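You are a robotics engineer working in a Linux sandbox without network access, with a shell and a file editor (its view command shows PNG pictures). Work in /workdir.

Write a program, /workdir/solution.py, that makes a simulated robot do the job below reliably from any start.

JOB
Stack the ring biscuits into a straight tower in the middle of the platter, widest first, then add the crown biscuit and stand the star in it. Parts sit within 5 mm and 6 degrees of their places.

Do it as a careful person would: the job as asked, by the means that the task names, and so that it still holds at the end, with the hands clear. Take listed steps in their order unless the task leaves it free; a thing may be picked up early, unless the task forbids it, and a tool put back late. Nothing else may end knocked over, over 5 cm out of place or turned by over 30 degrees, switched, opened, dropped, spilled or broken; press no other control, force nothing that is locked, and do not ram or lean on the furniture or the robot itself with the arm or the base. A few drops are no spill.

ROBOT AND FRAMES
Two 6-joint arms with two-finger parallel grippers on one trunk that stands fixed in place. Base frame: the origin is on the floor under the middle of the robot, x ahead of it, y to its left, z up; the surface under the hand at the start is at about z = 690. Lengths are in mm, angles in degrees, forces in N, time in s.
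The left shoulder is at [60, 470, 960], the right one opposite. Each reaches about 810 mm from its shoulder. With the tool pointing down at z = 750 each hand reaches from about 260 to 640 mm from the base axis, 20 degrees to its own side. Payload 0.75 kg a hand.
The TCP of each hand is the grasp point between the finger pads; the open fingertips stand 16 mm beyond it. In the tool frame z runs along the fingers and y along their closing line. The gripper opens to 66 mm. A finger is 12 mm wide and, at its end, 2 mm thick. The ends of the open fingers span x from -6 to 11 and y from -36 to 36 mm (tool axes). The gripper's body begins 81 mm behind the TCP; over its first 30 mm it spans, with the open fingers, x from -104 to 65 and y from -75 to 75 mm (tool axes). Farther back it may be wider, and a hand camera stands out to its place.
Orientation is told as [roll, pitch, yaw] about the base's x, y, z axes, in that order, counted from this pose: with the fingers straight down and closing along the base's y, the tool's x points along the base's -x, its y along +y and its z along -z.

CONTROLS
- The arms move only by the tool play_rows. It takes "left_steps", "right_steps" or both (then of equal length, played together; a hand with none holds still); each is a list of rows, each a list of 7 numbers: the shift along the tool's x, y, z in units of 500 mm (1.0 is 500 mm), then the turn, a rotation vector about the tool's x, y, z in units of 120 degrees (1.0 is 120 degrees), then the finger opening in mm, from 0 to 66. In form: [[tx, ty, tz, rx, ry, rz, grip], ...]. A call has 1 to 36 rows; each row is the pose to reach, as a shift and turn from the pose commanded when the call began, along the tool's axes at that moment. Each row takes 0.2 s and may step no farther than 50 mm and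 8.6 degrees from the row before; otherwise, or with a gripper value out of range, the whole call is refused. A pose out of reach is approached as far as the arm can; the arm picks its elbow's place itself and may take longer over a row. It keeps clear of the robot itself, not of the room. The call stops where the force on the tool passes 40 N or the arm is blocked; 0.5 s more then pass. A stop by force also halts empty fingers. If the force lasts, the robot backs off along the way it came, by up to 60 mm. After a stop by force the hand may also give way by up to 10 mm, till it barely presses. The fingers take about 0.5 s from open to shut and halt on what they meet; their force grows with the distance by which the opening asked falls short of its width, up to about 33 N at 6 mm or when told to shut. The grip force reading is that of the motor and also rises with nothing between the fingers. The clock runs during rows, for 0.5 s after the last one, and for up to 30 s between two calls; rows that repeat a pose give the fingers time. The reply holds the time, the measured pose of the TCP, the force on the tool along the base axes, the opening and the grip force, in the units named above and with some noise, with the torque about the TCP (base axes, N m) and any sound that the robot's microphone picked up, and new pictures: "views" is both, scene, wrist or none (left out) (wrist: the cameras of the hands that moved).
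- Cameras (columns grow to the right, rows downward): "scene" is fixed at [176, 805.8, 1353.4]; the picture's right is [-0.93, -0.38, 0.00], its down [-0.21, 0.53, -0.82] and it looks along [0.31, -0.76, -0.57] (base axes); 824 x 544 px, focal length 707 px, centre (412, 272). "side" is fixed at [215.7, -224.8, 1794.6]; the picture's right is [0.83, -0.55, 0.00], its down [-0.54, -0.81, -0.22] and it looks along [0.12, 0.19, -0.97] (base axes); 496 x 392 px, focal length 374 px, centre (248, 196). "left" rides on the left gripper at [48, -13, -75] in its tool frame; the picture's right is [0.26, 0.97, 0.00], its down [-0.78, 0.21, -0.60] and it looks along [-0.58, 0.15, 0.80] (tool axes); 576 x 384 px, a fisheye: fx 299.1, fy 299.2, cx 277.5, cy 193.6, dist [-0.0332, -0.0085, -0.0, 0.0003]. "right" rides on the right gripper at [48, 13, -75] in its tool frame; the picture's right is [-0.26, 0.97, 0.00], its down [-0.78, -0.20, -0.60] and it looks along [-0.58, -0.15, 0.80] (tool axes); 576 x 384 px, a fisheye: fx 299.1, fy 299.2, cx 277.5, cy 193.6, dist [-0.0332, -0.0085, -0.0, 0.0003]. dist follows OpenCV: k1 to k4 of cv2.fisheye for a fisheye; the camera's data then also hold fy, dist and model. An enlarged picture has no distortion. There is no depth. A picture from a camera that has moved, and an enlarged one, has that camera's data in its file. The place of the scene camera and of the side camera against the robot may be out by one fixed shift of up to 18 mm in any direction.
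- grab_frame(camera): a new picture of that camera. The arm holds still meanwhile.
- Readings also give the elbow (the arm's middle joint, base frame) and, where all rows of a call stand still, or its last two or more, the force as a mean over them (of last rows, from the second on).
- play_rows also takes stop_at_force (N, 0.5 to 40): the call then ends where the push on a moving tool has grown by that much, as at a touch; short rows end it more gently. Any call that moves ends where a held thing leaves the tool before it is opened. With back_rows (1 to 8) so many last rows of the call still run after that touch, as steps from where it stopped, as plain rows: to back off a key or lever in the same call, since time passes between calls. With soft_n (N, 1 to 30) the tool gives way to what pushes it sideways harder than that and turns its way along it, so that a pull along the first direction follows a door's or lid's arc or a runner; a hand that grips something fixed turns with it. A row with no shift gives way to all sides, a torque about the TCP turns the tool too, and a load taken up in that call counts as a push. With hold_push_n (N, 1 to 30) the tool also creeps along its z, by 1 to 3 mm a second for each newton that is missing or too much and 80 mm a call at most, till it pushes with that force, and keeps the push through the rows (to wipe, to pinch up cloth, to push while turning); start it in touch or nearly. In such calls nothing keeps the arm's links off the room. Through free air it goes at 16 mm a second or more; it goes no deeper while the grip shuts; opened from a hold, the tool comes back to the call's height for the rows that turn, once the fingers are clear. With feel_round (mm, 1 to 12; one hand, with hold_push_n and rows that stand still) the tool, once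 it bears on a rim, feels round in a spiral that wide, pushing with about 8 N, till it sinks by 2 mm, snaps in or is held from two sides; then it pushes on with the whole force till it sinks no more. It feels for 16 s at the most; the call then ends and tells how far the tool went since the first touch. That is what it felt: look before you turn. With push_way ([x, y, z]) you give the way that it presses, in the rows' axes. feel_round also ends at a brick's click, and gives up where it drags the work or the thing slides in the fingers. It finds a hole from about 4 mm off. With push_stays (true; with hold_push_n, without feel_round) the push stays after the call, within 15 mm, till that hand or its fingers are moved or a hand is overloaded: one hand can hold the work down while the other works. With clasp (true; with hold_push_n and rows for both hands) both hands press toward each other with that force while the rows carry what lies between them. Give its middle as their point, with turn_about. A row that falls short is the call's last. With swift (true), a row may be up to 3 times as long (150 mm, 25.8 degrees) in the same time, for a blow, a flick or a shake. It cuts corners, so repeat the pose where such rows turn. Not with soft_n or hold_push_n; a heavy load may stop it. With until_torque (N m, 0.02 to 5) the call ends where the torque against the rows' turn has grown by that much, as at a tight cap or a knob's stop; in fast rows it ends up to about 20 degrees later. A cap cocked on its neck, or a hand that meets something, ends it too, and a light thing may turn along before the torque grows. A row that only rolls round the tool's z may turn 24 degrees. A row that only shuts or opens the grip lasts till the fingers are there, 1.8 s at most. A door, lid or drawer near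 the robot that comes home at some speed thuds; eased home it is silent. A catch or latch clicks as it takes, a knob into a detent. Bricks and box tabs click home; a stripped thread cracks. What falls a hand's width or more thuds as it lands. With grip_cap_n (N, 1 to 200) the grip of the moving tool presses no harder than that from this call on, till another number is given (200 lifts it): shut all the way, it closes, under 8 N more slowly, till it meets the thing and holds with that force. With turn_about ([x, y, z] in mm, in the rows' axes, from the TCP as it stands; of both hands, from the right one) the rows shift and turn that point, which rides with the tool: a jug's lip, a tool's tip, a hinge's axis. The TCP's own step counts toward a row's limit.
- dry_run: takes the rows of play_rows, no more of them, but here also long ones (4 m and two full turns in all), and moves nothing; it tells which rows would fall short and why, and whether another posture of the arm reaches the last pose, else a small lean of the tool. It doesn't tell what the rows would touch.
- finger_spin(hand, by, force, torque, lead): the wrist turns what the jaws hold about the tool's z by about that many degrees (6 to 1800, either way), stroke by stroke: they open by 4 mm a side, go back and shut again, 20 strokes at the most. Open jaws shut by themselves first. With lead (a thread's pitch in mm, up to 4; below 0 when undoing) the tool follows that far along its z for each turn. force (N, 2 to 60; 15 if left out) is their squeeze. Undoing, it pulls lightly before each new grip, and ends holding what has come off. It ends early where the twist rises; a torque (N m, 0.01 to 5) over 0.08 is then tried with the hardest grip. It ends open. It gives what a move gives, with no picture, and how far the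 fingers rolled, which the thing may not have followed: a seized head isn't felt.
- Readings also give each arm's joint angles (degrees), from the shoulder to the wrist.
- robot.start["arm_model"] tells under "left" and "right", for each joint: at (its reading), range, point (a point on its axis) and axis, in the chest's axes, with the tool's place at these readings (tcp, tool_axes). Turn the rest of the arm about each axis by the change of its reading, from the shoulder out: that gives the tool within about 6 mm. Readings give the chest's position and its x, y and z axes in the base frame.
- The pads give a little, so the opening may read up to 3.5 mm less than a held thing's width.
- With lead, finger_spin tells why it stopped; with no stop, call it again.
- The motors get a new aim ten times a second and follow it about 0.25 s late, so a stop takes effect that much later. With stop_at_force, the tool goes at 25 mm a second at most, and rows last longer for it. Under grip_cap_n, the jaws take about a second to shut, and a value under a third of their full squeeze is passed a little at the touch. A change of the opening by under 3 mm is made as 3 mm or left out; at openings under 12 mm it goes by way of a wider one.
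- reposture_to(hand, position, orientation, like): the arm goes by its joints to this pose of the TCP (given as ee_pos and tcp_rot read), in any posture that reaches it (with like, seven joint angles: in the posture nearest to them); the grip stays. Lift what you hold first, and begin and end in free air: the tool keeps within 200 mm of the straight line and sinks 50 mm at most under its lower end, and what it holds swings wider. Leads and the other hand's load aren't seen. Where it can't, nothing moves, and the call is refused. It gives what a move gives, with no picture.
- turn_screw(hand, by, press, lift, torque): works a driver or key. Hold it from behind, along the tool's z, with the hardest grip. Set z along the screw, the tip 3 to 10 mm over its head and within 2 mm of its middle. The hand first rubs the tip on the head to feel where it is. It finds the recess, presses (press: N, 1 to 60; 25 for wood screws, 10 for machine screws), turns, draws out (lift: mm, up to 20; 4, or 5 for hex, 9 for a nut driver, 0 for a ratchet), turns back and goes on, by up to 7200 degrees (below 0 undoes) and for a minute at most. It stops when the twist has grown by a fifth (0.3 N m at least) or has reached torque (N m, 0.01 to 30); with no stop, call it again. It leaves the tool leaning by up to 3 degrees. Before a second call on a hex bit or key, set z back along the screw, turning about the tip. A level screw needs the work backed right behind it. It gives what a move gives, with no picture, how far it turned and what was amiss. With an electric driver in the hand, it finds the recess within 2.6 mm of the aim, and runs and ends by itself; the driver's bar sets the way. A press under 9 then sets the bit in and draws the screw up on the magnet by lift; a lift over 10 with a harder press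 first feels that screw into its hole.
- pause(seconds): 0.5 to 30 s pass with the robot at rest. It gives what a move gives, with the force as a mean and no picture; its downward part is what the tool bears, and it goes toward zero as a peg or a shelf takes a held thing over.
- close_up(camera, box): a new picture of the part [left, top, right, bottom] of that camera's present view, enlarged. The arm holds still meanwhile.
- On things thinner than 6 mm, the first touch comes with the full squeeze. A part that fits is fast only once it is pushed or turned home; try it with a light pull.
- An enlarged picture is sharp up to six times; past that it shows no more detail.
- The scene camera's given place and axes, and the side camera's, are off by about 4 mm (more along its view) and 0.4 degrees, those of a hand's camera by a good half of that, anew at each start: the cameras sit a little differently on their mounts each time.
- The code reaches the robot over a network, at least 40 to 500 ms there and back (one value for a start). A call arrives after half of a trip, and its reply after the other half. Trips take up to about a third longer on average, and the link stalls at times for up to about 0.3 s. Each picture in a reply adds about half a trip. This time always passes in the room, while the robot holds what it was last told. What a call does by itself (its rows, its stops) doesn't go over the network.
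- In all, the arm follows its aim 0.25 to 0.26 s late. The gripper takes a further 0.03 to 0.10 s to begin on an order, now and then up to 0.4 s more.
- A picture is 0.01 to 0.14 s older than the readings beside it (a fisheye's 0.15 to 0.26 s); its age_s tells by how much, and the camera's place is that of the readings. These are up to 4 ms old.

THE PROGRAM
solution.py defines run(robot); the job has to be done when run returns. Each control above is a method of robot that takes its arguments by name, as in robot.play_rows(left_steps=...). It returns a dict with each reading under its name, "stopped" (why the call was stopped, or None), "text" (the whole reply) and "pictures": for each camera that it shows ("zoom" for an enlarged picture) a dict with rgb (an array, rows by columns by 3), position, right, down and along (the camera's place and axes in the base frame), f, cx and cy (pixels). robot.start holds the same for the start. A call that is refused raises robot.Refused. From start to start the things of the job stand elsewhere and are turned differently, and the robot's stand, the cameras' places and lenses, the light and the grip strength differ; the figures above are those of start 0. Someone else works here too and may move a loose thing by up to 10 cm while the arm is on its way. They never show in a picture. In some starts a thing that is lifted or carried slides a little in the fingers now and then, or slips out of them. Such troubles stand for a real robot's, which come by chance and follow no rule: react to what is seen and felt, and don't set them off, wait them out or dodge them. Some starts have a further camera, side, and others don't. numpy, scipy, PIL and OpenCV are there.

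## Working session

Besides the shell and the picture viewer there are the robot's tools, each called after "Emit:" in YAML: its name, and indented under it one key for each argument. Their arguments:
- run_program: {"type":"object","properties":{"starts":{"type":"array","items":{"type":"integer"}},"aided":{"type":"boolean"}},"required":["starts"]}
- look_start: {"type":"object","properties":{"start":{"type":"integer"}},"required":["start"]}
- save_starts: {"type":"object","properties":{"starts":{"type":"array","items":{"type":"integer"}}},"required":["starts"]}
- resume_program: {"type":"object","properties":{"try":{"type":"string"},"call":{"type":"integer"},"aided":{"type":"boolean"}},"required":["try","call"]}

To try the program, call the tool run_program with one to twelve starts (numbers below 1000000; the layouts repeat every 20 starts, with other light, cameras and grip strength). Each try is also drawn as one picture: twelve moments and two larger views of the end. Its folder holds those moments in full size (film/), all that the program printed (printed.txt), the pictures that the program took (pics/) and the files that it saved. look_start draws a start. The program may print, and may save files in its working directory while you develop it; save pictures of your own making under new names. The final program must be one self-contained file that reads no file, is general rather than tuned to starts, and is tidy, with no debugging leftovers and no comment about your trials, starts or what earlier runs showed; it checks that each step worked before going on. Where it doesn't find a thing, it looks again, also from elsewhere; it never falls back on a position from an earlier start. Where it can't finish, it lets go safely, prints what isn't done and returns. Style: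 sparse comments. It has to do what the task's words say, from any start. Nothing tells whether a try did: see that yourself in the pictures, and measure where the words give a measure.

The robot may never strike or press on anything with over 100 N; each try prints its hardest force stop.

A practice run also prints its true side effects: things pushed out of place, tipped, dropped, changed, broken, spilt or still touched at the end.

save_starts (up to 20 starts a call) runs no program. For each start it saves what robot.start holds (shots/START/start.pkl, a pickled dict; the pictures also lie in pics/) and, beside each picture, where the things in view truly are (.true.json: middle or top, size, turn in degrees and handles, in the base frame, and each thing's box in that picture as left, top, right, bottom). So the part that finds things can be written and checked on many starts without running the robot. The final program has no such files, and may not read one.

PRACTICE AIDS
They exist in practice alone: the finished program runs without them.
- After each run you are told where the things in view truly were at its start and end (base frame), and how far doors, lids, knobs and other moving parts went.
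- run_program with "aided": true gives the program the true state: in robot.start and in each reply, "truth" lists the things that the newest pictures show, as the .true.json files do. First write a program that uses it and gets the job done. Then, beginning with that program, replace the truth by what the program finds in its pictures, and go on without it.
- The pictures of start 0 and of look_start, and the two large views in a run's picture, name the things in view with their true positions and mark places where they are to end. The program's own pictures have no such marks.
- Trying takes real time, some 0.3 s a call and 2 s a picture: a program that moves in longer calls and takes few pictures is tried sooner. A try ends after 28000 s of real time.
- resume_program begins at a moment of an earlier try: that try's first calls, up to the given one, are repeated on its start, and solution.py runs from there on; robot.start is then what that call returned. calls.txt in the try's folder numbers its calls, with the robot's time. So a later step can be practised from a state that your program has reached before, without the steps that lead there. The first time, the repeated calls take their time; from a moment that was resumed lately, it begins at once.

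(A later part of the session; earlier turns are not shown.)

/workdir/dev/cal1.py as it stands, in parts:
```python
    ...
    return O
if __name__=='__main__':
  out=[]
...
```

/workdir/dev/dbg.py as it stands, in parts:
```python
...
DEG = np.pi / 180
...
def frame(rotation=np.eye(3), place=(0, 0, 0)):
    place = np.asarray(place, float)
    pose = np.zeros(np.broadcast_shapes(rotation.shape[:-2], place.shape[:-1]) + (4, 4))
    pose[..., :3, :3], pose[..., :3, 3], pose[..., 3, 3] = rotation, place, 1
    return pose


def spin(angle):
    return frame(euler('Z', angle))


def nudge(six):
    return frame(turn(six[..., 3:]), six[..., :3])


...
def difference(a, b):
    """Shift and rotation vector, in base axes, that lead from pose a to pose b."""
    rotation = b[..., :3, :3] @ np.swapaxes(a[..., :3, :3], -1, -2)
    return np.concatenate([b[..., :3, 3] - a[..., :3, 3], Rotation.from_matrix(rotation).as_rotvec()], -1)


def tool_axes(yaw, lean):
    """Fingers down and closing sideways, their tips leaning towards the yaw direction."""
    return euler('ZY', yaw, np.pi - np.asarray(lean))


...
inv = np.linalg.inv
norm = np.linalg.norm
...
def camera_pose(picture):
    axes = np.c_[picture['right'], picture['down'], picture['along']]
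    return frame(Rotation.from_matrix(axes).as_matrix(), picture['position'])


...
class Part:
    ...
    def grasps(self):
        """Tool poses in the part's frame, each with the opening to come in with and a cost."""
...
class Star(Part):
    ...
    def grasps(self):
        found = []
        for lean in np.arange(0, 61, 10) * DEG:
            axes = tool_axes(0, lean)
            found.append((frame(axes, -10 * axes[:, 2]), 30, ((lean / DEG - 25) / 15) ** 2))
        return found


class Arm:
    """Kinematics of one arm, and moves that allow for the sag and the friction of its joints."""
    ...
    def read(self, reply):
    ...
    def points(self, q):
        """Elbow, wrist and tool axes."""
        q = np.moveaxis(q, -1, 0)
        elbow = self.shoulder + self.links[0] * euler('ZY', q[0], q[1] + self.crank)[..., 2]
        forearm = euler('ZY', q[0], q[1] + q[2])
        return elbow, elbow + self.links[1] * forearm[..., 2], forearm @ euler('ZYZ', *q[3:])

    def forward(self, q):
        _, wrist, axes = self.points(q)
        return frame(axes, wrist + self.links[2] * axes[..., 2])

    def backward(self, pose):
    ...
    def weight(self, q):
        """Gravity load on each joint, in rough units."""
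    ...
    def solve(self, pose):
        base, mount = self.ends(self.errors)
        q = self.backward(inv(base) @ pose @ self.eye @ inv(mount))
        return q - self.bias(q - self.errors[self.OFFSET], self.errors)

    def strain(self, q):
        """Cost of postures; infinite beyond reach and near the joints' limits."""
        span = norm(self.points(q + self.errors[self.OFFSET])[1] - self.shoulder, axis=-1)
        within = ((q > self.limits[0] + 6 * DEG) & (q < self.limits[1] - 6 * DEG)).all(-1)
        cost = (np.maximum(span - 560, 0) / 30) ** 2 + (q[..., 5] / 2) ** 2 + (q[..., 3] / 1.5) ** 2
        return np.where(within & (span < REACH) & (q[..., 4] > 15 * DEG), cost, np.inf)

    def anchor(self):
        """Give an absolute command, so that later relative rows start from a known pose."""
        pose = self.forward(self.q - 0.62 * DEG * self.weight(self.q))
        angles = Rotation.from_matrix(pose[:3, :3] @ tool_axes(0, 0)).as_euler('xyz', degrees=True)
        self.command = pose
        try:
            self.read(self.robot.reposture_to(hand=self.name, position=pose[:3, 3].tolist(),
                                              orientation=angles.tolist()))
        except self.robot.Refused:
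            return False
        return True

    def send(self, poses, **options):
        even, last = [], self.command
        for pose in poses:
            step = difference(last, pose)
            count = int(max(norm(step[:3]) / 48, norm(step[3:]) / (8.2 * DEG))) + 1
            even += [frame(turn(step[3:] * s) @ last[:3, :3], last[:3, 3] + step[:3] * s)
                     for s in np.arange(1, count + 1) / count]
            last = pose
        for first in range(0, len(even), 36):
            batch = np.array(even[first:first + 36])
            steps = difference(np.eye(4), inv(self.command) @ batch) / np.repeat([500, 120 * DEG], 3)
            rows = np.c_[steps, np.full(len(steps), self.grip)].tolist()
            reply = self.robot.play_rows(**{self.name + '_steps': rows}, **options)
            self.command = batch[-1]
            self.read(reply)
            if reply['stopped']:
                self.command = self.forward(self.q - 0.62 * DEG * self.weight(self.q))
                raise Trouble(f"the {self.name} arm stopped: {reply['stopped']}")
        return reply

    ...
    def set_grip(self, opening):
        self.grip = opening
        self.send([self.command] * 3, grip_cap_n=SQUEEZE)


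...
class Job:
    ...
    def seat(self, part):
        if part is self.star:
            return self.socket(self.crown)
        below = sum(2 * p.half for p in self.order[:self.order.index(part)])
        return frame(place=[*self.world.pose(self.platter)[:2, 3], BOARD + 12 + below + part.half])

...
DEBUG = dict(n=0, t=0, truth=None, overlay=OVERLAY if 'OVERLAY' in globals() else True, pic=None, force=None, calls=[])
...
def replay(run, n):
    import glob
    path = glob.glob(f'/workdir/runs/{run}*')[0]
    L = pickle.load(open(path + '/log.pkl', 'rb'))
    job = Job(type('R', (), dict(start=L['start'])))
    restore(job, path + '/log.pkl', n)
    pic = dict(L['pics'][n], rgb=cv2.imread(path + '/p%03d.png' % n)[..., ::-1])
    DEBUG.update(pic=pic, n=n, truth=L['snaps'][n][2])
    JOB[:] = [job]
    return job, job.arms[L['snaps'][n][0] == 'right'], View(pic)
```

```bash
cd /workdir; cat runs/015_start4/dbg.txt | sed 's/qc .*err//' | cut -c1-190
```

```text
at  [ 0.18 -0.34 -0.28 -0.11 -0.22 -0.  ] [-1.78  0.11 -2.99 -0.28  0.3   0.27]
still  [ 0.19 -0.35 -0.25 -0.11 -0.21 -0.  ] [-2.08  0.01 -2.99 -0.28  0.3   0.27]
ramp  [ 0.06 -0.43 -0.14  0.29  0.39 -0.5 ] [-4.13 -1.6  -3.46 -0.49  0.87  0.3 ]
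ramp  [-0.01 -0.48 -0.04  0.31 -0.12 -0.3 ] [-3.08 -1.42 -3.04 -0.14  0.5   0.03]
ramp  [-0.1  -0.35  0.07 -0.58 -0.    0.62] [-3.62 -3.64 -4.41 -0.58  0.71 -0.24]
ramp  [-0.07 -0.42  0.17 -0.29  0.09  0.3 ] [-4.66 -3.56 -4.49 -0.61  0.8  -0.13]
ramp  [-0.19 -0.38  0.22 -0.17 -0.29 -0.07] [-3.6  -3.68 -4.46 -0.5   0.63 -0.03]
ramp  [-0.26 -0.34  0.19 -0.12  0.09 -0.11] [-4.24 -4.7  -5.03 -0.68  0.99 -0.03]
ramp  [-0.29 -0.34  0.26  0.38 -0.01 -0.61] [-4.87 -4.42 -5.2  -0.53  0.96 -0.  ]
ramp  [-0.26 -0.34  0.28  0.1  -0.01 -0.12] [-4.9  -4.64 -5.28 -0.51  0.96 -0.2 ]
ramp  [-0.29 -0.38  0.35 -0.09 -0.09 -0.39] [-4.83 -5.06 -5.15 -0.66  0.87  0.16]
ramp  [-0.25 -0.38  0.39 -0.39 -0.19  0.41] [-4.76 -5.28 -5.22 -0.59  0.79 -0.34]
ramp  [-0.12 -0.28  0.34 -0.01 -0.3  -0.2 ] [-4.88 -3.9  -5.6  -0.58  0.8   0.06]
ramp  [-0.15 -0.3   0.41 -0.32 -0.42  0.38] [-4.6  -4.52 -5.67 -0.51  0.72 -0.24]
ramp  [-0.15 -0.35  0.34  0.44 -0.01 -0.37] [-5.82 -3.84 -5.44 -0.46  1.08 -0.19]
ramp  [-0.19 -0.32  0.34  0.39 -0.11 -0.51] [-5.44 -4.07 -5.41 -0.48  0.95 -0.01]
ramp  [-0.22 -0.22  0.23 -0.21 -0.21  0.2 ] [-4.15 -4.49 -5.59 -0.58  0.78 -0.25]
ramp  [-0.02 -0.29  0.32 -0.4  -0.33  0.2 ] [-4.67 -3.71 -5.46 -0.6   0.65  0.12]
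ramp  [-0.12 -0.18  0.06  0.28 -0.11 -0.51] [-4.08 -3.04 -5.43 -0.45  0.83  0.17]
ramp  [-0.04 -0.21  0.12 -0.21 -0.4   0.  ] [-3.48 -2.86 -5.2  -0.51  0.57  0.12]
ramp  [ 0.07 -0.1   0.01 -0.17 -0.1   0.13] [-4.28 -2.44 -5.73 -0.59  0.88  0.05]
ramp  [ 0.16  0.04 -0.11 -0.28  0.06  0.42] [-4.47 -2.01 -6.36 -0.66  0.96 -0.05]
ramp  [ 0.17  0.08 -0.16  0.48  0.01 -0.32] [-4.75 -0.99 -6.19 -0.42  1.09  0.11]
ramp  [ 0.28  0.19 -0.27 -0.01 -0.29  0.1 ] [-3.44 -0.07 -6.31 -0.47  0.73  0.17]
ramp  [ 0.35  0.26 -0.35 -0.19 -0.02  0.32] [-4.02 -0.24 -6.84 -0.59  0.9   0.17]
ramp  [ 0.27  0.35 -0.41  0.68  0.08 -0.32] [-4.3   0.28 -7.17 -0.36  1.26  0.05]
ramp  [ 0.31  0.45 -0.27  0.5  -0.01 -0.41] [-5.28 -0.2  -8.2  -0.52  1.29  0.33]
ramp  [ 0.37  0.55 -0.06 -0.48 -0.24  1.01] [-5.86 -1.58 -9.42 -0.7   1.19 -0.22]
ramp  [ 0.17  0.62 -0.17  0.41 -0.12 -0.4 ] [-5.53 -1.56 -9.45 -0.6   1.36  0.23]
ramp  [ 0.25  0.55 -0.23 -0.4  -0.01  0.51] [-5.1  -1.84 -8.98 -0.88  1.22  0.06]
ramp  [ 0.26  0.64 -0.33  0.19  0.1  -0.01] [-5.37 -1.12 -9.2  -0.69  1.44  0.12]
ramp  [ 0.18  0.73 -0.43  0.67  0.2  -0.51] [-5.34 -0.9  -9.43 -0.67  1.57  0.14]
ramp  [ 0.28  0.72 -0.3  -0.46 -0.12  0.64] [-4.7  -1.38 -9.56 -0.84  1.24 -0.03]
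ramp  [ 0.19  0.8  -0.39  0.4  -0.02 -0.1 ] [-4.86 -0.96 -9.79 -0.65  1.47 -0.06]
ramp  [ 0.2   0.63 -0.42 -0.07  0.11  0.22] [-4.42 -1.24 -8.71 -0.71  1.32  0.01]
ramp  [-0.02  0.62 -0.37  0.88  0.08 -0.91] [-4.48 -1.52 -8.84 -0.55  1.41  0.16]
ramp  [ 0.1   0.74 -0.34 -0.    0.1   0.2 ] [-4.93 -2.1  -9.66 -0.83  1.48 -0.1 ]
ramp  [ 0.14  0.59 -0.38  0.7   0.29 -0.41] [-5.38 -1.09 -8.69 -0.6   1.62 -0.03]
ramp  [ 0.19  0.51 -0.17 -0.63 -0.12  0.79] [-4.73 -2.27 -8.72 -0.88  1.11 -0.05]
ramp  [ 0.21  0.41 -0.16  0.31 -0.02 -0.39] [-5.47 -1.15 -8.14 -0.65  1.24  0.32]
ramp  [ 0.3   0.51 -0.16 -0.48 -0.12  0.92] [-5.22 -1.44 -8.67 -0.74  1.19 -0.21]
ramp  [ 0.29  0.55 -0.23  0.39 -0.   -0.19] [-5.66 -0.62 -8.79 -0.64  1.36  0.13]
ramp  [ 0.27  0.56 -0.3  -0.29  0.06  0.71] [-4.8  -1.21 -8.72 -0.73  1.31 -0.2 ]
ramp  [ 0.22  0.44 -0.25  0.69  0.1  -0.71] [-5.53 -0.59 -8.15 -0.58  1.39  0.35]
at  [-0.03 -0.81  0.62  0.01 -0.34  0.13] [-6.2  -3.83 -7.94 -0.55  0.95 -0.2 ]
still  [-0.02 -0.78  0.59  0.01 -0.34  0.13] [-6.1  -3.73 -7.94 -0.55  0.95 -0.2 ]
ramp  [-0.11 -0.54  0.19 -0.02  0.04 -0.19] [-5.17 -4.1  -8.32 -0.73  1.08  0.06]
ramp  [-0.21 -0.62  0.2   0.1   0.16 -0.7 ] [-5.12 -4.67 -7.7  -0.69  1.22  0.43]
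ramp  [-0.29 -0.55  0.19  0.09  0.04 -0.51] [-4.58 -5.15 -8.29 -0.62  1.14  0.2 ]
ramp  [-0.38 -0.45  0.07  0.17  0.14 -0.72] [-4.13 -5.52 -8.57 -0.66  1.23  0.26]
ramp  [-0.46 -0.52  0.12  0.19  0.06 -0.7 ] [-3.68 -5.99 -8.16 -0.6   1.15  0.12]
ramp  [-0.32 -0.64  0.08 -0.01 -0.04 -0.2 ] [-3.13 -4.96 -7.05 -0.57  0.93 -0.12]
ramp  [-0.26 -0.74  0.23 -0.31 -0.13  0.14] [-3.37 -5.53 -6.83 -0.77  0.7  -0.28]
ramp  [-0.32 -0.81  0.34 -0.09 -0.31 -0.49] [-3.22 -5.4  -6.62 -0.54  0.71  0.2 ]
ramp  [-0.31 -0.71  0.3  -0.1   0.06 -0.21] [-4.35 -5.96 -7.41 -0.72  1.07 -0.03]
ramp  [-0.28 -0.69  0.04 -0.07  0.1  -0.49] [-3.39 -4.93 -6.39 -0.61  0.9   0.23]
ramp  [-0.32 -0.76  0.11  0.01 -0.02 -0.57] [-3.12 -5.   -6.18 -0.55  0.81  0.19]
ramp  [-0.2  -0.84  0.24 -0.08 -0.13 -0.2 ] [-3.75 -4.46 -6.07 -0.48  0.73  0.05]
ramp  [-0.22 -0.58  0.11 -0.19  0.16 -0.27] [-4.28 -5.33 -7.66 -0.84  0.98  0.1 ]
ramp  [-0.32 -0.64  0.18  0.01 -0.04 -0.4 ] [-3.6  -5.29 -7.45 -0.6   1.    0.08]
ramp  [-0.28 -0.64  0.28  0.1  -0.04 -0.59] [-4.53 -5.15 -7.94 -0.63  1.09  0.24]
ramp  [-0.15 -0.66  0.12 -0.04 -0.13 -0.01] [-3.74 -4.02 -7.03 -0.55  0.78 -0.11]
ramp  [-0.25 -0.73  0.2   0.1  -0.25 -0.69] [-3.36 -4.28 -6.82 -0.4   0.74  0.36]
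ramp  [-0.34 -0.74  0.31  0.07  0.16 -0.6 ] [-4.67 -6.04 -7.21 -0.71  1.13  0.21]
ramp  [-0.15 -0.6   0.19 -0.2  -0.05  0.31] [-4.26 -4.78 -7.82 -0.72  0.91 -0.35]
ramp  [-0.07 -0.5   0.08  0.18 -0.02  0.21] [-4.84 -3.22 -8.13 -0.52  1.14 -0.4 ]
ramp  [ 0.06 -0.4  -0.03  0.01 -0.15 -0.09] [-4.43 -2.15 -8.54 -0.53  0.91  0.14]
ramp  [ 0.16 -0.3  -0.12 -0.01  0.06 -0.  ] [-5.3  -1.69 -9.05 -0.65  1.08  0.18]
ramp  [ 0.22 -0.19 -0.01  0.11 -0.31  0.11] [ -5.48  -0.83 -10.26  -0.53   1.04   0.02]
ramp  [ 0.33 -0.08 -0.11 -0.1   0.28  0.22] [ -7.15  -1.36 -10.87  -1.01   1.46   0.15]
ramp  [ 0.32  0.   -0.01  0.   -0.04 -0.09] [ -7.12  -1.2  -11.98  -0.84   1.33   0.39]
ramp  [ 0.4   0.08 -0.09  0.12  0.05  0.4 ] [ -7.59  -0.33 -12.39  -0.73   1.52  -0.06]
ramp  [ 0.32  0.19  0.01  0.25 -0.15  0.23] [ -7.65  -0.66 -13.71  -0.65   1.56  -0.12]
ramp  [ 0.37  0.23  0.11  0.1  -0.11  0.3 ] [ -8.42  -1.2  -14.32  -0.86   1.68   0.01]
ramp  [ 0.33  0.34  0.03  0.14 -0.04  0.04] [ -8.47  -1.33 -14.93  -0.87   1.68   0.15]
ramp  [ 0.29  0.43 -0.09  0.2   0.06  0.29] [ -8.13  -1.46 -15.15  -0.84   1.81  -0.11]
ramp  [ 0.3   0.51 -0.17  0.22  0.18  0.02] [ -8.38  -1.39 -15.46  -0.91   1.89   0.13]
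ramp  [ 0.2   0.58 -0.25  0.32  0.27  0.02] [ -8.03  -1.82 -15.77  -0.88   2.03  -0.03]
ramp  [ 0.3   0.65 -0.25  0.19 -0.22 -0.01] [ -7.08  -0.65 -16.29  -0.79   1.62   0.2 ]
ramp  [ 0.32  0.74 -0.37  0.23 -0.12  0.31] [ -7.02  -0.27 -16.5   -0.75   1.76  -0.16]
ramp  [ 0.21  0.79 -0.19  0.31 -0.12 -0.08] [ -7.77  -1.5  -17.62  -0.87   1.92   0.08]
ramp  [ 0.25  0.73 -0.3   0.22 -0.04  0.14] [ -7.2   -1.13 -16.74  -0.83   1.83  -0.09]
ramp  [ 0.17  0.77 -0.32  0.29  0.03 -0.18] [ -7.14  -1.55 -17.05  -0.89   1.91   0.15]
ramp  [ 0.18  0.8  -0.42  0.31  0.27  0.01] [ -7.47  -1.58 -16.77  -0.91   2.13  -0.01]
ramp  [ 0.11  0.72 -0.25  0.31  0.   -0.3 ] [ -7.2   -2.1  -16.78  -0.82   1.95   0.22]
ramp  [ 0.23  0.84 -0.39 -0.14  0.25  0.43] [ -7.33  -2.33 -17.3   -1.18   1.97  -0.16]
ramp  [ 0.29  0.77 -0.3  -0.2   0.03  0.32] [ -7.05  -1.85 -17.12  -1.18   1.74   0.06]
ramp  [ 0.36  0.86 -0.39 -0.12  0.17  0.41] [ -7.57  -1.27 -17.44  -1.2    1.95   0.  ]
```

```bash
cd /workdir/dev; cat > fr.py <<'E'
from dbg import *
import sys,glob
np.set_printoptions(precision=2,suppress=True,linewidth=200)
def data(run,name):
    L=pickle.load(open(glob.glob(f'/workdir/runs/{run}*')[0]+'/log.pkl','rb'))
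    arm=Arm(type('R',(),dict(start=L['start'])),name)
    cmd=None;out=[];held=0
    for n,(f,kw,r) in enumerate(L['calls'],1):
        if f=='reposture_to' and kw['hand']==name:
            cmd=frame(Rotation.from_euler('xyz',kw['orientation'],degrees=True).as_matrix()@tool_axes(0,0),kw['position']);arm.read(r)
        if f=='play_rows' and name+'_steps' in kw:
            rows=np.array(kw[name+'_steps'])
            P=cmd@nudge(rows[:,:6]*np.repeat([500,120*DEG],3))
            Q=arm.backward(np.concatenate([cmd[None],P]));cmd=P[-1]
            q0=arm.q;arm.read(r)
            if r['stopped']: cmd=arm.forward(arm.q);continue
            out.append(dict(n=n,Q=Q,q0=q0,q=arm.q,w=arm.weight(arm.q),grip=rows[-1,6],cap='grip_cap_n' in kw,z=arm.reading[2,3]))
    return arm,out
if __name__=='__main__':
  for run in ('009','013_start3','013_start4','013_start12'):
    for name in ('left','right'):
        arm,D=data(run,name)
        print(run,name,len(D))
        for j in range(6):
            X=[];Y=[]
            for d in D:
                Q=d['Q'][:,j];dq=d['q'][j]-d['q0'][j]
                s=np.sign(dq)
                if abs(dq)>0.7*DEG and (Q[-1]*s>=(Q*s).max()-0.02*DEG):
                    w=d['w'][j];X.append([1,w,-s,-s*w,-s*np.log(abs(dq)/DEG/5)]);Y.append((d['q'][j]-Q[-1])/DEG)
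            X=np.array(X);Y=np.array(Y)
            c=np.linalg.solve(X.T@X+0.02*np.eye(5),X.T@Y)
            print('   J',j+1,len(Y),c,'res %.2f'%np.std(Y-X@c))
E
python fr.py
```

```text
009 left 186
   J 1 56 [-0.01  0.    0.23  0.   -0.01] res 0.10
   J 2 92 [0.03 0.65 0.14 0.3  0.03] res 0.14
   J 3 81 [ 0.01  0.5   0.4  -0.09  0.06] res 0.25
   J 4 61 [0.01 0.   0.07 0.   0.1 ] res 0.29
   J 5 100 [-0.04  0.78  0.06  0.18  0.04] res 0.24
   J 6 77 [0.03 0.   0.2  0.   0.07] res 0.26
009 right 206
   J 1 65 [0.   0.   0.3  0.   0.02] res 0.10
   J 2 101 [-0.04  0.68 -0.    0.4   0.  ] res 0.24
   J 3 88 [ 0.03  0.49  0.47 -0.14  0.06] res 0.27
   J 4 63 [-0.03  0.    0.08  0.    0.11] res 0.29
   J 5 104 [ 0.05  0.84  0.05  0.24 -0.02] res 0.24
   J 6 83 [-0.    0.    0.18  0.    0.04] res 0.26
013_start3 left 150
   J 1 33 [-0.02  0.    0.29  0.    0.  ] res 0.09
   J 2 66 [-0.06  0.66  0.25  0.25 -0.01] res 0.21
   J 3 61 [-0.09  0.72  0.62 -0.27  0.07] res 0.35
   J 4 65 [-0.07  0.    0.07  0.    0.08] res 0.27
   J 5 72 [ 0.02  0.48  0.1  -0.1   0.02] res 0.26
   J 6 67 [0.04 0.   0.23 0.   0.04] res 0.27
013_start3 right 197
   J 1 36 [0.02 0.   0.25 0.   0.  ] res 0.12
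   J 2 82 [-0.25  0.76  0.23  0.26  0.02] res 0.15
   J 3 80 [-0.07  0.65  0.07  0.31  0.04] res 0.32
   J 4 71 [-0.07  0.    0.09  0.    0.09] res 0.28
   J 5 97 [0.02 0.56 0.07 0.17 0.07] res 0.27
   J 6 84 [-0.03  0.    0.23  0.    0.07] res 0.28
013_start4 left 129
   J 1 23 [ 0.03  0.    0.31  0.   -0.  ] res 0.07
   J 2 56 [-0.11  0.72  0.18  0.26  0.02] res 0.19
   J 3 36 [-0.07  0.62 -0.39  0.87  0.02] res 0.32
   J 4 48 [0.01 0.   0.11 0.   0.09] res 0.29
   J 5 61 [ 0.02  0.78  0.19 -0.63  0.05] res 0.26
   J 6 47 [-0.03  0.    0.2   0.    0.08] res 0.30
013_start4 right 125
   J 1 25 [ 0.07  0.    0.43  0.   -0.06] res 0.13
   J 2 55 [ 0.09  0.62  0.26  0.25 -0.04] res 0.12
   J 3 39 [ 0.09  0.36  0.36 -0.07  0.06] res 0.25
   J 4 31 [-0.06  0.    0.02  0.    0.08] res 0.26
   J 5 60 [0.1  0.11 0.01 0.65 0.04] res 0.20
   J 6 39 [0.04 0.   0.1  0.   0.06] res 0.37
013_start12 left 68
   J 1 14 [-0.04  0.    0.3   0.    0.03] res 0.06
   J 2 29 [-0.16  0.74  0.05  0.35  0.02] res 0.09
   J 3 19 [ 0.19  0.42 -0.06  0.33  0.05] res 0.14
   J 4 22 [-0.05  0.    0.03  0.    0.1 ] res 0.31
   J 5 32 [0.01 0.35 0.04 0.42 0.08] res 0.21
   J 6 25 [ 0.09  0.    0.15  0.   -0.01] res 0.38
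013_start12 right 34
   J 1 12 [ 0.01  0.    0.28  0.   -0.02] res 0.10
   J 2 17 [ 0.14  0.57  0.09  0.35 -0.05] res 0.09
   J 3 13 [ 0.83 -0.33  0.92 -0.55  0.02] res 0.16
   J 4 6 [0.07 0.   0.15 0.   0.1 ] res 0.18
   J 5 18 [0.08 0.41 0.04 0.29 0.08] res 0.13
   J 6 10 [-0.13  0.    0.06  0.    0.12] res 0.18
```

```bash
cd /workdir/dev; cat > fr2.py <<'E'
from fr import *
R=[];C=[];info=[]
for run in ('009','013_start3','013_start4','013_start12'):
    for name in ('left','right'):
        arm,D=data(run,name)
        for d in D:
            Q=d['Q'];dq=d['q']-d['q0'];s=np.sign(dq);w=d['w']
            ok=(abs(dq)>0.5*DEG)&(Q[-1]*s>=(Q*s).max(0)-0.02*DEG)
            band=np.array([0.28,0.17,0.35,0.1,0.12,0.2])+w*[0,0.28,0,0,0,0]
            r=(d['q']-Q[-1])/DEG-0.64*w+s*band
            if ok[[1,2,4]].all():
                r2=r*[0,1,1,0,1,0]
                R.append(np.r_[r[[1,2,4]],(r*s)[[1,2,4]]]);C.append(difference(arm.forward(d['q']-r2*DEG),arm.forward(d['q']))*U)
                info.append(np.r_[dq[[1,2,4]]/DEG,(Q[-2]-Q[-3])[[1,2,4]]/DEG,d['q'][2]/DEG,len(Q)])
R=np.array(R);C=np.array(C);info=np.array(info)
print(len(R),R.mean(0),R.std(0));print(np.corrcoef(R[:,:3].T));print(C.std(0))
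big=np.abs(info[:,:3]).max(1)>12
print('big',R[big].mean(0),R[big].std(0),C[big].std(0));print('small',R[~big].mean(0),R[~big].std(0),C[~big].std(0))
for k in np.argsort(-np.abs(R[:,1]))[:25]: print(R[k,:3],C[k,:3],info[k])
E
python fr2.py
```

```text
404 [ 0.02 -0.08  0.01 -0.02 -0.03  0.01] [0.19 0.28 0.24 0.19 0.29 0.24]
[[ 1.   -0.55  0.45]
 [-0.55  1.   -0.71]
 [ 0.45 -0.71  1.  ]]
[0.81 0.55 1.7  0.13 0.2  0.04]
big [ 0.01 -0.06  0.   -0.01 -0.08  0.03] [0.16 0.26 0.22 0.16 0.26 0.22] [0.74 0.47 0.88 0.1  0.14 0.03]
small [ 0.04 -0.1   0.01 -0.03  0.02 -0.02] [0.23 0.3  0.25 0.23 0.32 0.25] [0.89 0.63 2.3  0.16 0.26 0.05]
[ 0.32 -0.9   0.45] [ 0.92 -1.6   1.33] [ 1.36  1.01 -2.56  0.08  0.08 -0.14 47.29  8.  ]
[ 0.3  -0.86  0.64] [0.84 0.83 1.39] [ 1.41  1.92 -3.2   0.07  0.11 -0.2  51.9   8.  ]
[-0.33  0.83 -0.38] [-1.11  1.22 -1.2 ] [  3.61 -28.7   22.6    0.11  -0.86   0.66  48.79  16.  ]
[-1.26 -0.82  0.09] [ 2.64  1.56 18.53] [ 2.28 -1.28  1.84  0.02 -0.01  0.01 54.7  21.  ]
[-0.25  0.81 -0.44] [-1.12  1.47 -1.8 ] [ 14.44 -45.1   30.81   0.18  -0.56   0.38  55.28  29.  ]
[-0.41  0.77 -0.51] [-1.82  0.4  -0.06] [ 54.32 -34.85 -14.49   1.2   -0.78  -0.31  81.86  17.  ]
[ 0.43 -0.74  0.71] [-0.16  0.25 -0.97] [  6.3  -19.92  15.28   0.14  -0.46   0.35  52.82  16.  ]
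[-0.45  0.72 -0.32] [-1.   -0.94  0.64] [-8.44  9.58 10.4  -0.56  0.6   0.73 53.28  8.  ]
[ 0.2  -0.72  0.48] [0.86 0.94 1.81] [ 1.45  1.72 -3.11  0.07  0.1  -0.17 53.63  8.  ]
[ 0.27 -0.7   0.45] [ 0.65 -0.7   0.96] [ 0.53  3.45 -4.42  0.03  0.18 -0.23 46.79  8.  ]
[ 0.43 -0.7   0.49] [ 0.58  0.58 -0.81] [-3.09 -0.83  3.99 -0.06 -0.01  0.07 61.57 12.  ]
[ 0.22 -0.69  0.59] [0.81 0.32 1.51] [ 49.18 -51.67  10.06   1.2   -1.26   0.24  61.44  16.  ]
[ 0.26 -0.68  0.35] [ 0.72 -1.03  0.93] [ 1.48  1.12 -2.79  0.07  0.08 -0.15 45.21  8.  ]
[ 0.3  -0.67  0.31] [ 0.81 -1.32  0.39] [-5.52  3.38  4.69 -0.31  0.22  0.25 57.37  9.  ]
[ 0.45 -0.66  0.6 ] [ 0.04  0.14 -1.58] [-2.71 -1.29  4.44 -0.05 -0.02  0.07 54.19 12.  ]
[ 0.21 -0.66  0.35] [ 0.91 -1.62  1.59] [ -9.88  23.25 -25.    -0.27   0.63  -0.67  77.16  15.  ]
[-0.25  0.66 -0.53] [-0.46  0.44 -0.7 ] [-9.52 11.58  5.47 -0.51  0.62  0.34 51.52  9.  ]
[ 0.35 -0.65  0.51] [ 0.31  0.47 -0.59] [-3.13 -0.81  4.   -0.05 -0.01  0.07 51.62 12.  ]
[-0.26  0.62 -0.54] [-0.38  0.05 -0.27] [-0.57  0.98 -0.69 -2.    0.99 -0.17 42.08  3.  ]
[ 0.37 -0.61  0.49] [ 0.17 -0.19 -0.89] [-1.16 -3.99  5.38 -0.02 -0.08  0.1  43.69 12.  ]
[ 0.33 -0.6   0.04] [ 2.95 -0.16  1.32] [-58.67  59.84   8.26  -1.05   1.1    0.15 116.25  24.  ]
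[ 0.12 -0.59  0.34] [0.2  0.55 2.21] [ 0.58 -1.53  0.86  0.06 -0.32  0.1  35.98  3.  ]
[ 0.56 -0.58 -0.2 ] [ 1.03 -1.6  -2.58] [ 33.54 -77.88  47.7    0.41  -0.96   0.6   46.28  26.  ]
[ 0.6  -0.57  0.32] [ 0.49 -0.49 -3.05] [  0.81  12.6  -18.35   0.01   0.61  -0.88  65.    11.  ]
[-0.15  0.56 -0.37] [-0.53 -0.6  -1.53] [-1.87 -2.5   4.35 -0.02 -0.07  0.1  48.01 12.  ]
```

```bash
cd /workdir/dev; cat > fr3.py <<'E'
from fr import *
A=[];B=[];M=[]
for run in ('009','013_start3','013_start4','013_start12'):
    for name in ('left','right'):
        arm,D=data(run,name)
        for d in D:
            Q=d['Q'];dq=d['q']-d['q0'];s=np.sign(dq);w=d['w']
            ok=(abs(dq)>0.5*DEG)&(Q[-1]*s>=(Q*s).max(0)-0.02*DEG)
            band=np.array([0.28,0.17,0.35,0.1,0.12,0.2])+w*[0,0.28,0,0,0,0]
            if ok.all():
                A.append(arm.forward(Q[-1]));B.append(arm.forward(d['q']-(0.64*w-s*band)*DEG));M.append(arm.forward(d['q0']))
A=np.array(A);B=np.array(B);M=np.array(M)
d=difference(A,B)*U
print(len(A),d.mean(0),d.std(0),np.abs(d).max(0))
dt=difference(np.eye(4),inv(A)@B)*U
print('tool',dt.mean(0),dt.std(0))
F=tool_axes(0,0)
def eul(P): return Rotation.from_matrix(P[:,:3,:3]@F).as_euler('xyz',degrees=True)
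def rv(P): return Rotation.from_matrix(P[:,:3,:3]@F).as_rotvec(degrees=True)
def rv2(P): return Rotation.from_matrix(P[:,:3,:3]).as_rotvec(degrees=True)
def quat(P):
    q=Rotation.from_matrix(P[:,:3,:3]@F).as_quat();return q*np.sign(q[:,3:])*2/DEG
def mat(P): return P[:,:3,:3].reshape(-1,9)/DEG
def pos(P): return P[:,:3,3]
for f in (eul,rv,rv2,quat,mat,pos):
    a,b=f(A),f(B);r=b-a
    for k in range(a.shape[1]):
        ok=np.abs(r[:,k])<3
        fr=np.arange(0.3,6,0.0005)
        x=r[ok,k]-r[ok,k].mean()
        S=np.abs(np.exp(2j*np.pi*fr[:,None]*a[ok,k])@x)/np.sqrt((x*x).sum())
        print(f.__name__,k,'std %.2f'%x.std(),'peak %.1f at step %.4f'%(S.max(),1/fr[S.argmax()]))
for k in range(6): print(np.histogram(d[:,k],np.linspace(-1,1,21)*(2.5 if k<3 else .7))[0])
E
python fr3.py
```

```text
189 [ 0.24  0.01  0.28 -0.   -0.04  0.01] [1.02 0.78 1.99 0.22 0.2  0.19] [ 6.37  2.58 21.14  1.69  1.3   0.57]
tool [-0.31 -0.   -0.19  0.01 -0.01 -0.04] [1.89 0.94 1.09 0.17 0.22 0.22]
eul 0 std 0.17 peak 2.5 at step 0.1774
eul 1 std 0.22 peak 2.5 at step 1.2666
eul 2 std 0.21 peak 3.1 at step 0.3454
rv 0 std 0.16 peak 2.9 at step 0.2335
rv 1 std 0.30 peak 2.3 at step 1.8116
rv 2 std 0.19 peak 3.2 at step 0.3082
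rv2 0 std 0.29 peak 2.9 at step 0.1990
rv2 1 std 0.25 peak 2.9 at step 0.2081
rv2 2 std 0.22 peak 2.7 at step 0.4397
quat 0 std 0.15 peak 2.6 at step 0.3144
quat 1 std 0.25 peak 2.7 at step 0.2523
quat 2 std 0.18 peak 2.9 at step 0.3549
quat 3 std 0.11 peak 2.2 at step 1.6529
mat 0 std 0.16 peak 2.8 at step 0.5487
mat 1 std 0.14 peak 2.9 at step 1.2247
mat 2 std 0.18 peak 2.5 at step 0.2013
mat 3 std 0.21 peak 2.6 at step 1.5152
mat 4 std 0.13 peak 2.6 at step 0.7018
mat 5 std 0.16 peak 2.7 at step 0.8562
mat 6 std 0.17 peak 2.7 at step 0.3361
mat 7 std 0.21 peak 1.9 at step 1.1280
mat 8 std 0.15 peak 2.3 at step 1.1211
pos 0 std 0.83 peak 2.9 at step 0.7663
pos 1 std 0.78 peak 2.7 at step 0.2762
pos 2 std 0.90 peak 2.7 at step 0.6831
[ 0  0  2  2  1  6  8 20 19 16 18 20 23 18 12 11  6  2  2  0]
[ 0  1  0  4  4  7 10 21 22 23 24 25 17 12  7  2  8  0  1  0]
[ 1  3  1  2  3  9  9 10 18 21 19 24 21 16 11  6  7  0  0  1]
[ 2  0  0  0  1  5 13 18 33 26 37 23 13  8  5  2  1  0  0  0]
[ 0  0  1  1  2  2 21 25 27 33 28 20 16  6  4  0  0  0  0  0]
[ 0  1  0  2  6  8  7 18 17 24 28 27 26  6 13  2  4  0  0  0]
```

```bash
cd /workdir/dev; cat > fr4.py <<'E'
from dbg import *
import re
np.set_printoptions(precision=2,suppress=True,linewidth=200)
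S=pickle.load(open('../shots/4/start.pkl','rb'))
arm=Arm(type('R',(),dict(start=S)),'right')
rows=[]
for line in open('../runs/014_start4/dbg.txt'):
    v=[np.array([float(x) for x in m.split()]) for m in re.findall(r'\[([^\]]*)\]',line)]
    rows.append((line.split()[0],v))
q0=np.array([30, 35, 90, 0, 50, 0])
last=None
for tag,v in rows[59+5:]:
    c=arm.forward((q0+v[0])*DEG);m=arm.forward((q0+v[1])*DEG)
    d=difference(np.eye(4),inv(m)@c)*U
    mv=difference(np.eye(4),inv(last)@m)*U if last is not None else 0
    last=m
    print(tag,d,mv)
E
python fr4.py
```

```text
still [-7.04  1.58 -6.83 -0.01 -1.24 -0.2 ] 0
ramp [-7.39  2.72 -7.32 -0.1  -1.25 -0.13] [ 0.38 -0.03  0.89  0.01  0.11 -0.01]
ramp [-7.54  3.41 -6.88 -0.03 -1.31 -0.13] [ 0.19  0.45 -0.04 -0.15  0.16  0.07]
ramp [-7.23  3.16 -6.43 -0.12 -1.23 -0.08] [-0.3   1.36 -0.03  0.    0.02  0.01]
ramp [-6.87  3.85 -6.64 -0.11 -1.22 -0.06] [-0.33  0.43  0.62 -0.1   0.09  0.04]
ramp [-7.02  3.86 -6.97 -0.18 -1.23  0.02] [ 0.18  1.11  0.74 -0.01  0.11 -0.01]
ramp [-7.54  3.73 -6.61 -0.18 -1.3   0.01] [ 0.57  1.27  0.04 -0.08  0.17  0.07]
ramp [-7.21  3.   -6.04 -0.25 -1.18  0.09] [-0.31  1.84 -0.15 -0.01 -0.02 -0.02]
ramp [-6.76  2.82 -6.35 -0.27 -1.23  0.14] [-0.4   1.31  0.71 -0.07  0.16  0.01]
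ramp [-6.73  3.47 -6.   -0.26 -1.13  0.13] [ 0.01  0.49  0.08 -0.09  0.    0.08]
ramp [-7.02  2.79 -7.17 -0.27 -1.26  0.14] [ 0.36  1.81  1.57 -0.08  0.23  0.05]
ramp [-6.83  3.4  -6.92 -0.35 -1.15  0.24] [-0.16  0.5   0.17 -0.   -0.01 -0.04]
ramp [-7.35  2.41 -6.37 -0.3  -1.22  0.23] [ 0.58  2.12 -0.15 -0.14  0.17  0.07]
ramp [-7.3   3.39 -6.57 -0.39 -1.19  0.31] [ 0.01  0.13  0.62  0.01  0.07 -0.02]
ramp [-7.56  3.37 -6.52 -0.37 -1.14  0.38] [ 0.3   1.15  0.38 -0.1   0.05 -0.01]
ramp [-6.89  3.32 -6.04 -0.37 -1.17 -0.13] [-0.58  1.25 -0.07 -0.09  0.13  0.58]
ramp [-6.95  3.12 -5.92 -0.45 -1.09 -0.09] [ 0.13  1.32  0.31 -0.01  0.03  0.02]
ramp [-6.37  3.55 -6.71 -0.46 -1.16 -0.14] [-0.5   0.7   1.2  -0.07  0.17  0.11]
ramp [-6.16  3.53 -6.55 -0.52 -1.06 -0.08] [-0.14  1.14  0.26 -0.02  0.   -0.01]
ramp [-6.13  4.15 -6.62 -0.52 -0.99 -0.13] [ 0.05  0.51  0.5  -0.08  0.03  0.11]
ramp [-6.49  3.96 -7.03 -0.38 -1.53 -0.2 ] [ 0.53  1.36  0.78 -0.23  0.65  0.13]
ramp [-6.38  3.93 -7.25 -0.47 -1.47 -0.06] [-0.03  1.13  0.64  0.01  0.04 -0.08]
ramp [-6.07  3.77 -6.63 -0.54 -1.33  0.02] [-0.25  1.27 -0.18 -0.01 -0.03 -0.02]
ramp [-6.08  2.54 -7.02 -0.45 -1.43 -0.04] [-0.06  0.12 -0.04 -0.01 -0.01 -0.  ]
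ramp [-6.06  1.34 -7.45 -0.37 -1.51 -0.09] [-0.1   0.09  0.   -0.   -0.03 -0.01]
ramp [-5.02  0.32 -7.77 -0.27 -1.32 -0.21] [-1.15 -0.09 -0.09 -0.02 -0.29  0.06]
ramp [-5.09 -0.79 -8.33 -0.19 -1.42 -0.27] [-0.   -0.    0.12 -0.   -0.01  0.  ]
ramp [ -6.07  -0.99 -10.22  -0.07  -1.41   0.34] [ 0.91 -0.98  1.46 -0.03 -0.11 -0.67]
ramp [ -6.14  -1.82 -10.6    0.01  -1.52   0.27] [ 0.02 -0.28 -0.05  0.01 -0.    0.01]
ramp [ -6.37  -1.98 -11.11   0.1   -1.71   0.18] [ 0.19 -0.95  0.06 -0.01  0.09  0.02]
ramp [ -5.71  -2.16 -11.5    0.18  -1.61   0.12] [-0.74 -0.93 -0.02  0.01 -0.2   0.  ]
ramp [ -5.36  -3.21 -11.89   0.26  -1.6    0.16] [-0.42 -0.07 -0.04 -0.   -0.11 -0.1 ]
ramp [ -5.33  -2.85 -12.29   0.35  -1.7    0.1 ] [-0.07 -1.48 -0.03 -0.   -0.   -0.  ]
ramp [ -6.01  -2.66 -12.81   0.05  -2.01   0.3 ] [ 0.7  -1.41  0.07  0.38  0.2  -0.26]
ramp [ -6.68  -2.41 -14.42   0.12  -1.94   0.31] [ 0.6  -1.37  1.21  0.02 -0.17 -0.07]
ramp [ -6.74  -2.33 -14.59   0.21  -2.04   0.27] [ 0.03 -1.19 -0.27 -0.01 -0.   -0.03]
ramp [ -6.76  -2.33 -15.08   0.28  -2.15   0.2 ] [ 0.   -1.11  0.06  0.01  0.01  0.01]
ramp [ -6.68  -1.54 -15.49  -0.1   -2.22   0.47] [-0.1  -2.07 -0.01  0.48 -0.02 -0.32]
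ramp [ -6.75  -2.57 -15.87  -0.02  -2.33   0.4 ] [ 0.07 -0.08 -0.04  0.    0.01  0.01]
ramp [ -6.84  -3.17 -16.63  -0.1   -2.02   0.31] [-0.04 -0.55  0.39  0.17 -0.41  0.03]
ramp [ -7.08  -3.3  -16.79  -0.02  -2.11   0.13] [ 0.22 -0.98 -0.26 -0.   -0.01  0.12]
ramp [ -7.03  -3.27 -16.96   0.07  -2.2    0.1 ] [-0.05 -1.14 -0.25 -0.   -0.01 -0.03]
ramp [ -7.08  -3.   -16.68   0.16  -2.31   0.05] [ 0.05 -1.39 -0.7  -0.    0.01 -0.01]
ramp [ -7.27  -2.59 -16.47   0.1   -1.98   0.08] [ 0.06 -1.57 -0.57  0.14 -0.43 -0.08]
ramp [ -7.46  -2.45 -16.76   0.18  -2.11  -0.01] [ 0.2  -1.25 -0.13  0.01  0.03  0.03]
ramp [ -7.35  -2.23 -17.14   0.26  -2.19  -0.05] [-0.11 -1.33 -0.04  0.01 -0.02 -0.03]
ramp [ -8.48  -1.96 -17.22   0.35  -2.35  -0.1 ] [ 1.15 -1.39 -0.35  0.    0.06 -0.01]
ramp [ -8.45  -1.25 -16.08  -0.1   -2.13   0.26] [-0.1  -2.03 -1.5   0.54 -0.32 -0.41]
ramp [ -8.4   -2.34 -16.33  -0.02  -2.22   0.21] [-0.04 -0.03 -0.16  0.01 -0.01 -0.02]
ramp [ -8.48  -3.37 -16.62   0.07  -2.32   0.14] [ 0.1  -0.08 -0.12  0.    0.    0.01]
ramp [ -7.74  -2.83 -16.23   0.1   -2.     0.09] [-0.83 -1.66 -0.74  0.06 -0.42 -0.01]
pause [ -7.88  -2.69 -16.23   0.06  -2.02   0.11] [ 0.14 -0.16 -0.    0.05  0.02 -0.02]
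pause [ -8.01  -2.69 -16.02   0.06  -2.01   0.12] [ 0.13  0.   -0.21  0.   -0.01 -0.01]
pause [ -8.05  -2.41 -15.86   0.07  -2.     0.1 ] [ 0.04 -0.28 -0.16 -0.01 -0.01  0.01]
```

```bash
cd /workdir/dev
cat > t1.py <<'E'
from dbg import *
DEBUG['overlay']=False
job,arm,view=replay('013_start2',37)
job.board=np.array([[266,-482],[646,356.]])
W=job.world
p=W.biscuits[0]
g=p.grasps()
a=job.arms[0]
print(a.limits/DEG)
for k in (20,21,24,25):
    tool=g[k][0]
    poses=job.seat(p)@spin(p.SPINS)@tool
    q=a.solve(poses)
    span=norm(poses[:,:3,3]-a.links[2]*poses[:,:3,2]-a.shoulder,axis=1)
    n=span.argmin()
    print(k,span[n],q[n]/DEG,a.strain(q)[n],norm(a.points(q[n]+a.errors[:6])[1]-a.shoulder))
E
python t1.py
```

```text
[[-175. -104.    2. -175. -105. -175.]
 [ 175.   70.  178.  175.  126.  175.]]
20 591.3692091898761 [-49.7  73.5  30.5  16.9  56.1 -33.1] inf 596.8786248734413
21 591.3770599391316 [-51.6  73.1  31.1 -11.7  55.7  37.3] inf 596.2728861629637
24 565.6798468220439 [-51.3  65.7  50.   31.4  38.1 -47.7] inf 570.4846119832889
25 565.668083937003 [-50.   65.5  50.4 -26.3  37.9  52. ] inf 569.9340059625193
```

```bash
cd /workdir; grep -n "look.*+ \['" runs/013_start4/dbg.txt | cut -c1-200; grep -n "\- \['" runs/013_start4/dbg.txt | cut -c1-200; grep -n "PLAN\|TROUBLE" runs/013_start12/dbg.txt | cut -c1-150; grep -B14 -A22 "TROUBLE the left" runs/013_start3/dbg.txt | cut -c1-220
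```

```text
7:[ 10    16s]   look left cam [-4.8 -2.5  1.5 -0.   0.5  0.4] + ['ring 2', 'ring 3'] - [] [('platter', array([-5.,  1.,  0.]))] 1.6s
9:[ 12    20s]   look left cam [-0.9  0.2  2.2  0.2  0.   0.3] + ['ring 11', 'ring 7', 'ring 1', 'ring 9', 'ring 8', 'crown', 'ring 6'] - [] [('platter', array([-1.4,  0.2,  0. ]))] 0.7s
14:[ 18    29s]   look left cam [0.2 0.5 0.5 0.1 0.1 0.1] + ['ring 4'] - [] [] 
30:[ 35    57s]   look right cam [ 0.6 -0.1  1.2 -0.2 -0.2 -0.1] + ['ring 5', 'holder', 'star'] - [] [] 0.9s
368:[328   502s]   look right cam [-0.4  0.1 -0.1  0.   0.   0. ] + ['ring 10'] - [] [] 
49:[ 37    60s] PLAN ring 1 1.3 left lean 15 aside 59 open 29 spin -10 to [560.8  92.6 720.5]
60:[ 52    82s] TROUBLE the fingers did not get round ring 1
62:[ 54    86s] PLAN ring 1 1.3 left lean 15 aside 59 open 29 spin -10 to [560.8  92.6 720.5]
93:[ 82   123s] PLAN ring 2 inf
94:[ 82   123s] PLAN ring 2 0.0 right lean 10 aside 55 open 29 spin 50 to [482.9 -63.1 708.5]
95:[ 82   123s] PLAN ring 2 2.6 left lean 35 aside 55 open 30 spin -40 to [560.8  92.6 733.5]
96:[ 82   123s] PLAN ring 2 0.0 right lean 10 aside 55 open 29 spin 50 to [ 472.9 -113.1  708.5]
97:[ 82   123s] PLAN ring 2 inf
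98:[ 82   123s] PLAN ring 2 0.0 right lean 10 aside 55 open 29 spin 50 to [ 502.9 -173.1  708.5]
99:[ 82   123s] PLAN ring 2 inf
100:[ 82   123s] PLAN ring 2 inf
101:[ 82   123s] PLAN ring 2 inf
102:[ 82   123s] PLAN ring 2 inf
134:[112   170s] PLAN ring 2 2.6 left lean 35 aside 55 open 30 spin -90 to [560.8  92.6 733.5]
166:[141   216s] PLAN ring 3 inf
167:[141   216s] PLAN ring 3 inf
168:[141   216s] PLAN ring 3 inf
169:[141   216s] PLAN ring 3 inf
170:[141   216s] PLAN ring 3 inf
171:[141   216s] PLAN ring 3 inf
172:[141   216s] PLAN ring 3 inf
[198   418s]     ring 5 known [548.8 -19.6 772.3] tilt 0.5 ('true', [559.0, -11.0, 772.0], 0, [766.0, 779.0])
[198   418s] PLAN ring 6 2.1 left lean 30 aside 39 open 30 spin -10 to [549.  -18.7 785.5]
[199   424s]   travel right [ 350. -450.  980.] [ 0.4 -0.   2.6 -0.1  0.1 -0.1]
[200   428s]   travel left [653.3 399.4 780.6] [-0.3  0.2 -0.3 -0.2  0.2 -0. ]
[201   428s]   look left cam [-0.  -0.1  0.  -0.   0.  -0. ] + [] - [] [] 
[201   428s]   watch ring 6 [231.6  98.9  66.7] [652.5 360.9 708.3] [0.1 0.2] true ([655.0, 371.0, 708.0], 0, 25.0)
[202   432s]   glide left [ 0.2 -0.8  0.8  0.1 -0.1 -0.1] [-7.1  0.6  1.7]
[203   432s]   look left cam [ 0.   0.  -0.1  0.  -0.  -0. ] + [] - [] [] 
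[203   432s]   watch ring 6 [237.8  96.   94.4] [652.3 361.2 708.3] [0.1 0.2] true ([655.0, 371.0, 708.0], 0, 25.0)
[206   437s]   settle left [-0.8 -0.9 -1.   0.1  0.2 -0.1] [1.8 0.6 1.9]
[207   440s]   glide left [-0.5 -0.5  0.8 -0.4 -0.1  0.3] [-6.5 -0.2  2.7]
[208   441s]   settle left [ 0.1 -0.3 -0.  -0.4 -0.1  0.3] [-7.3 -0.2  1.8]
[209   444s]   grip left 0 15.5 9.6
[210   447s]   reply play_rows stopped in row 6 (left hand): the held thing left the tool; the commanded pose is now the measured one {'stopped in row 6 (left hand)': 'the held thing left the tool; the commanded pose is 
[210   447s] TROUBLE the left arm stopped: stopped in row 6 (left hand): the held thing left the tool; the commanded pose is now the measured one
[211   448s]   grip left 11 11.1 0.1
[212   452s]   glide left [-1.5  1.4 -2.1  0.6  0.1 -0.6] [ 7.5 -0.4 -4. ]
[214   456s]   travel left [599.3 348.7 865.1] [ 0.1 -0.2 -1.2  0.1  0.1 -0.1]
[215   456s]   look left cam [-0.   0.1  0.1  0.  -0.  -0. ] + ['ring 6'] - [] [] 
[215   456s] PLAN ring 6 2.1 left lean 30 aside 39 open 30 spin -10 to [549.  -18.7 785.5]
[216   460s]   travel left [653.4 399.7 780.9] [ 1.2 -0.1  2.  -0.2 -0.1  0.2]
[217   460s]   look left cam [-0.  -0.1  0.  -0.   0.  -0. ] + [] - [] [] 
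[217   460s]   watch ring 6 [217.7  99.2  66.7] [652.8 361.1 708.5] [-0. -0.] true ([655.0, 371.0, 708.0], 0, 26.0)
[218   464s]   glide left [ 2.4  2.6  1.4  0.2 -0.5  0.2] [-4.4  0.3  1.6]
[219   464s]   look left cam [ 0.  -0.   0.4 -0.  -0.1  0. ] + [] - [] [('ring 6', array([-0.8,  1.5, -0. ]))] 
[219   464s]   watch ring 6 [246.5  97.9  94.4] [651.9 362.6 708.5] [ 0.1 -0. ] true ([655.0, 371.0, 708.0], 0, 26.0)
[220   467s]   settle left [-0.2  0.  -0.9 -0.1  0.1  0. ] [ 2.1 -0.1  1. ]
[221   469s]   glide left [ 0.7 -0.1  0.9  0.3  0.  -0.1] [-5.8  0.9  2.7]
[226   476s]   settle left [ 0.5  0.1 -0.   0.5 -0.1 -0.5] [0.8 0.5 1.2]
[227   479s]   grip left 0 15.2 9.9
[228   483s]   glide left [-1.3 -0.6 -0.9 -0.3  0.2  0.1] [ 7.2 -1.4 -5.8]
[229   483s]   look left cam [ 0.  0. -0.  0.  0.  0.] + [] - [] [('ring 6', array([ 1. , -0.9, -0.6]))] 
[229   483s]   watch ring 6 [174.7  93.4  83.3] [649.4 361.2 742.8] [0.4 0.7] true ([652.0, 370.0, 743.0], 0, 23.0)
[229   483s] PICKED ring 6
[229   483s]     ring 6 known [649.4 361.2 742.8] tilt 0.8 ('true', [652.0, 370.0, 743.0], 0, [736.0, 750.0])
[230   490s]   travel left [562.8  17.7 827. ] [-2.3  0.4  0.2  0.2  0.4  0.4]
[231   490s]   look left cam [-0.1 -0.3 -0.3 -0.   0.  -0. ] + [] - [] [] 
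```

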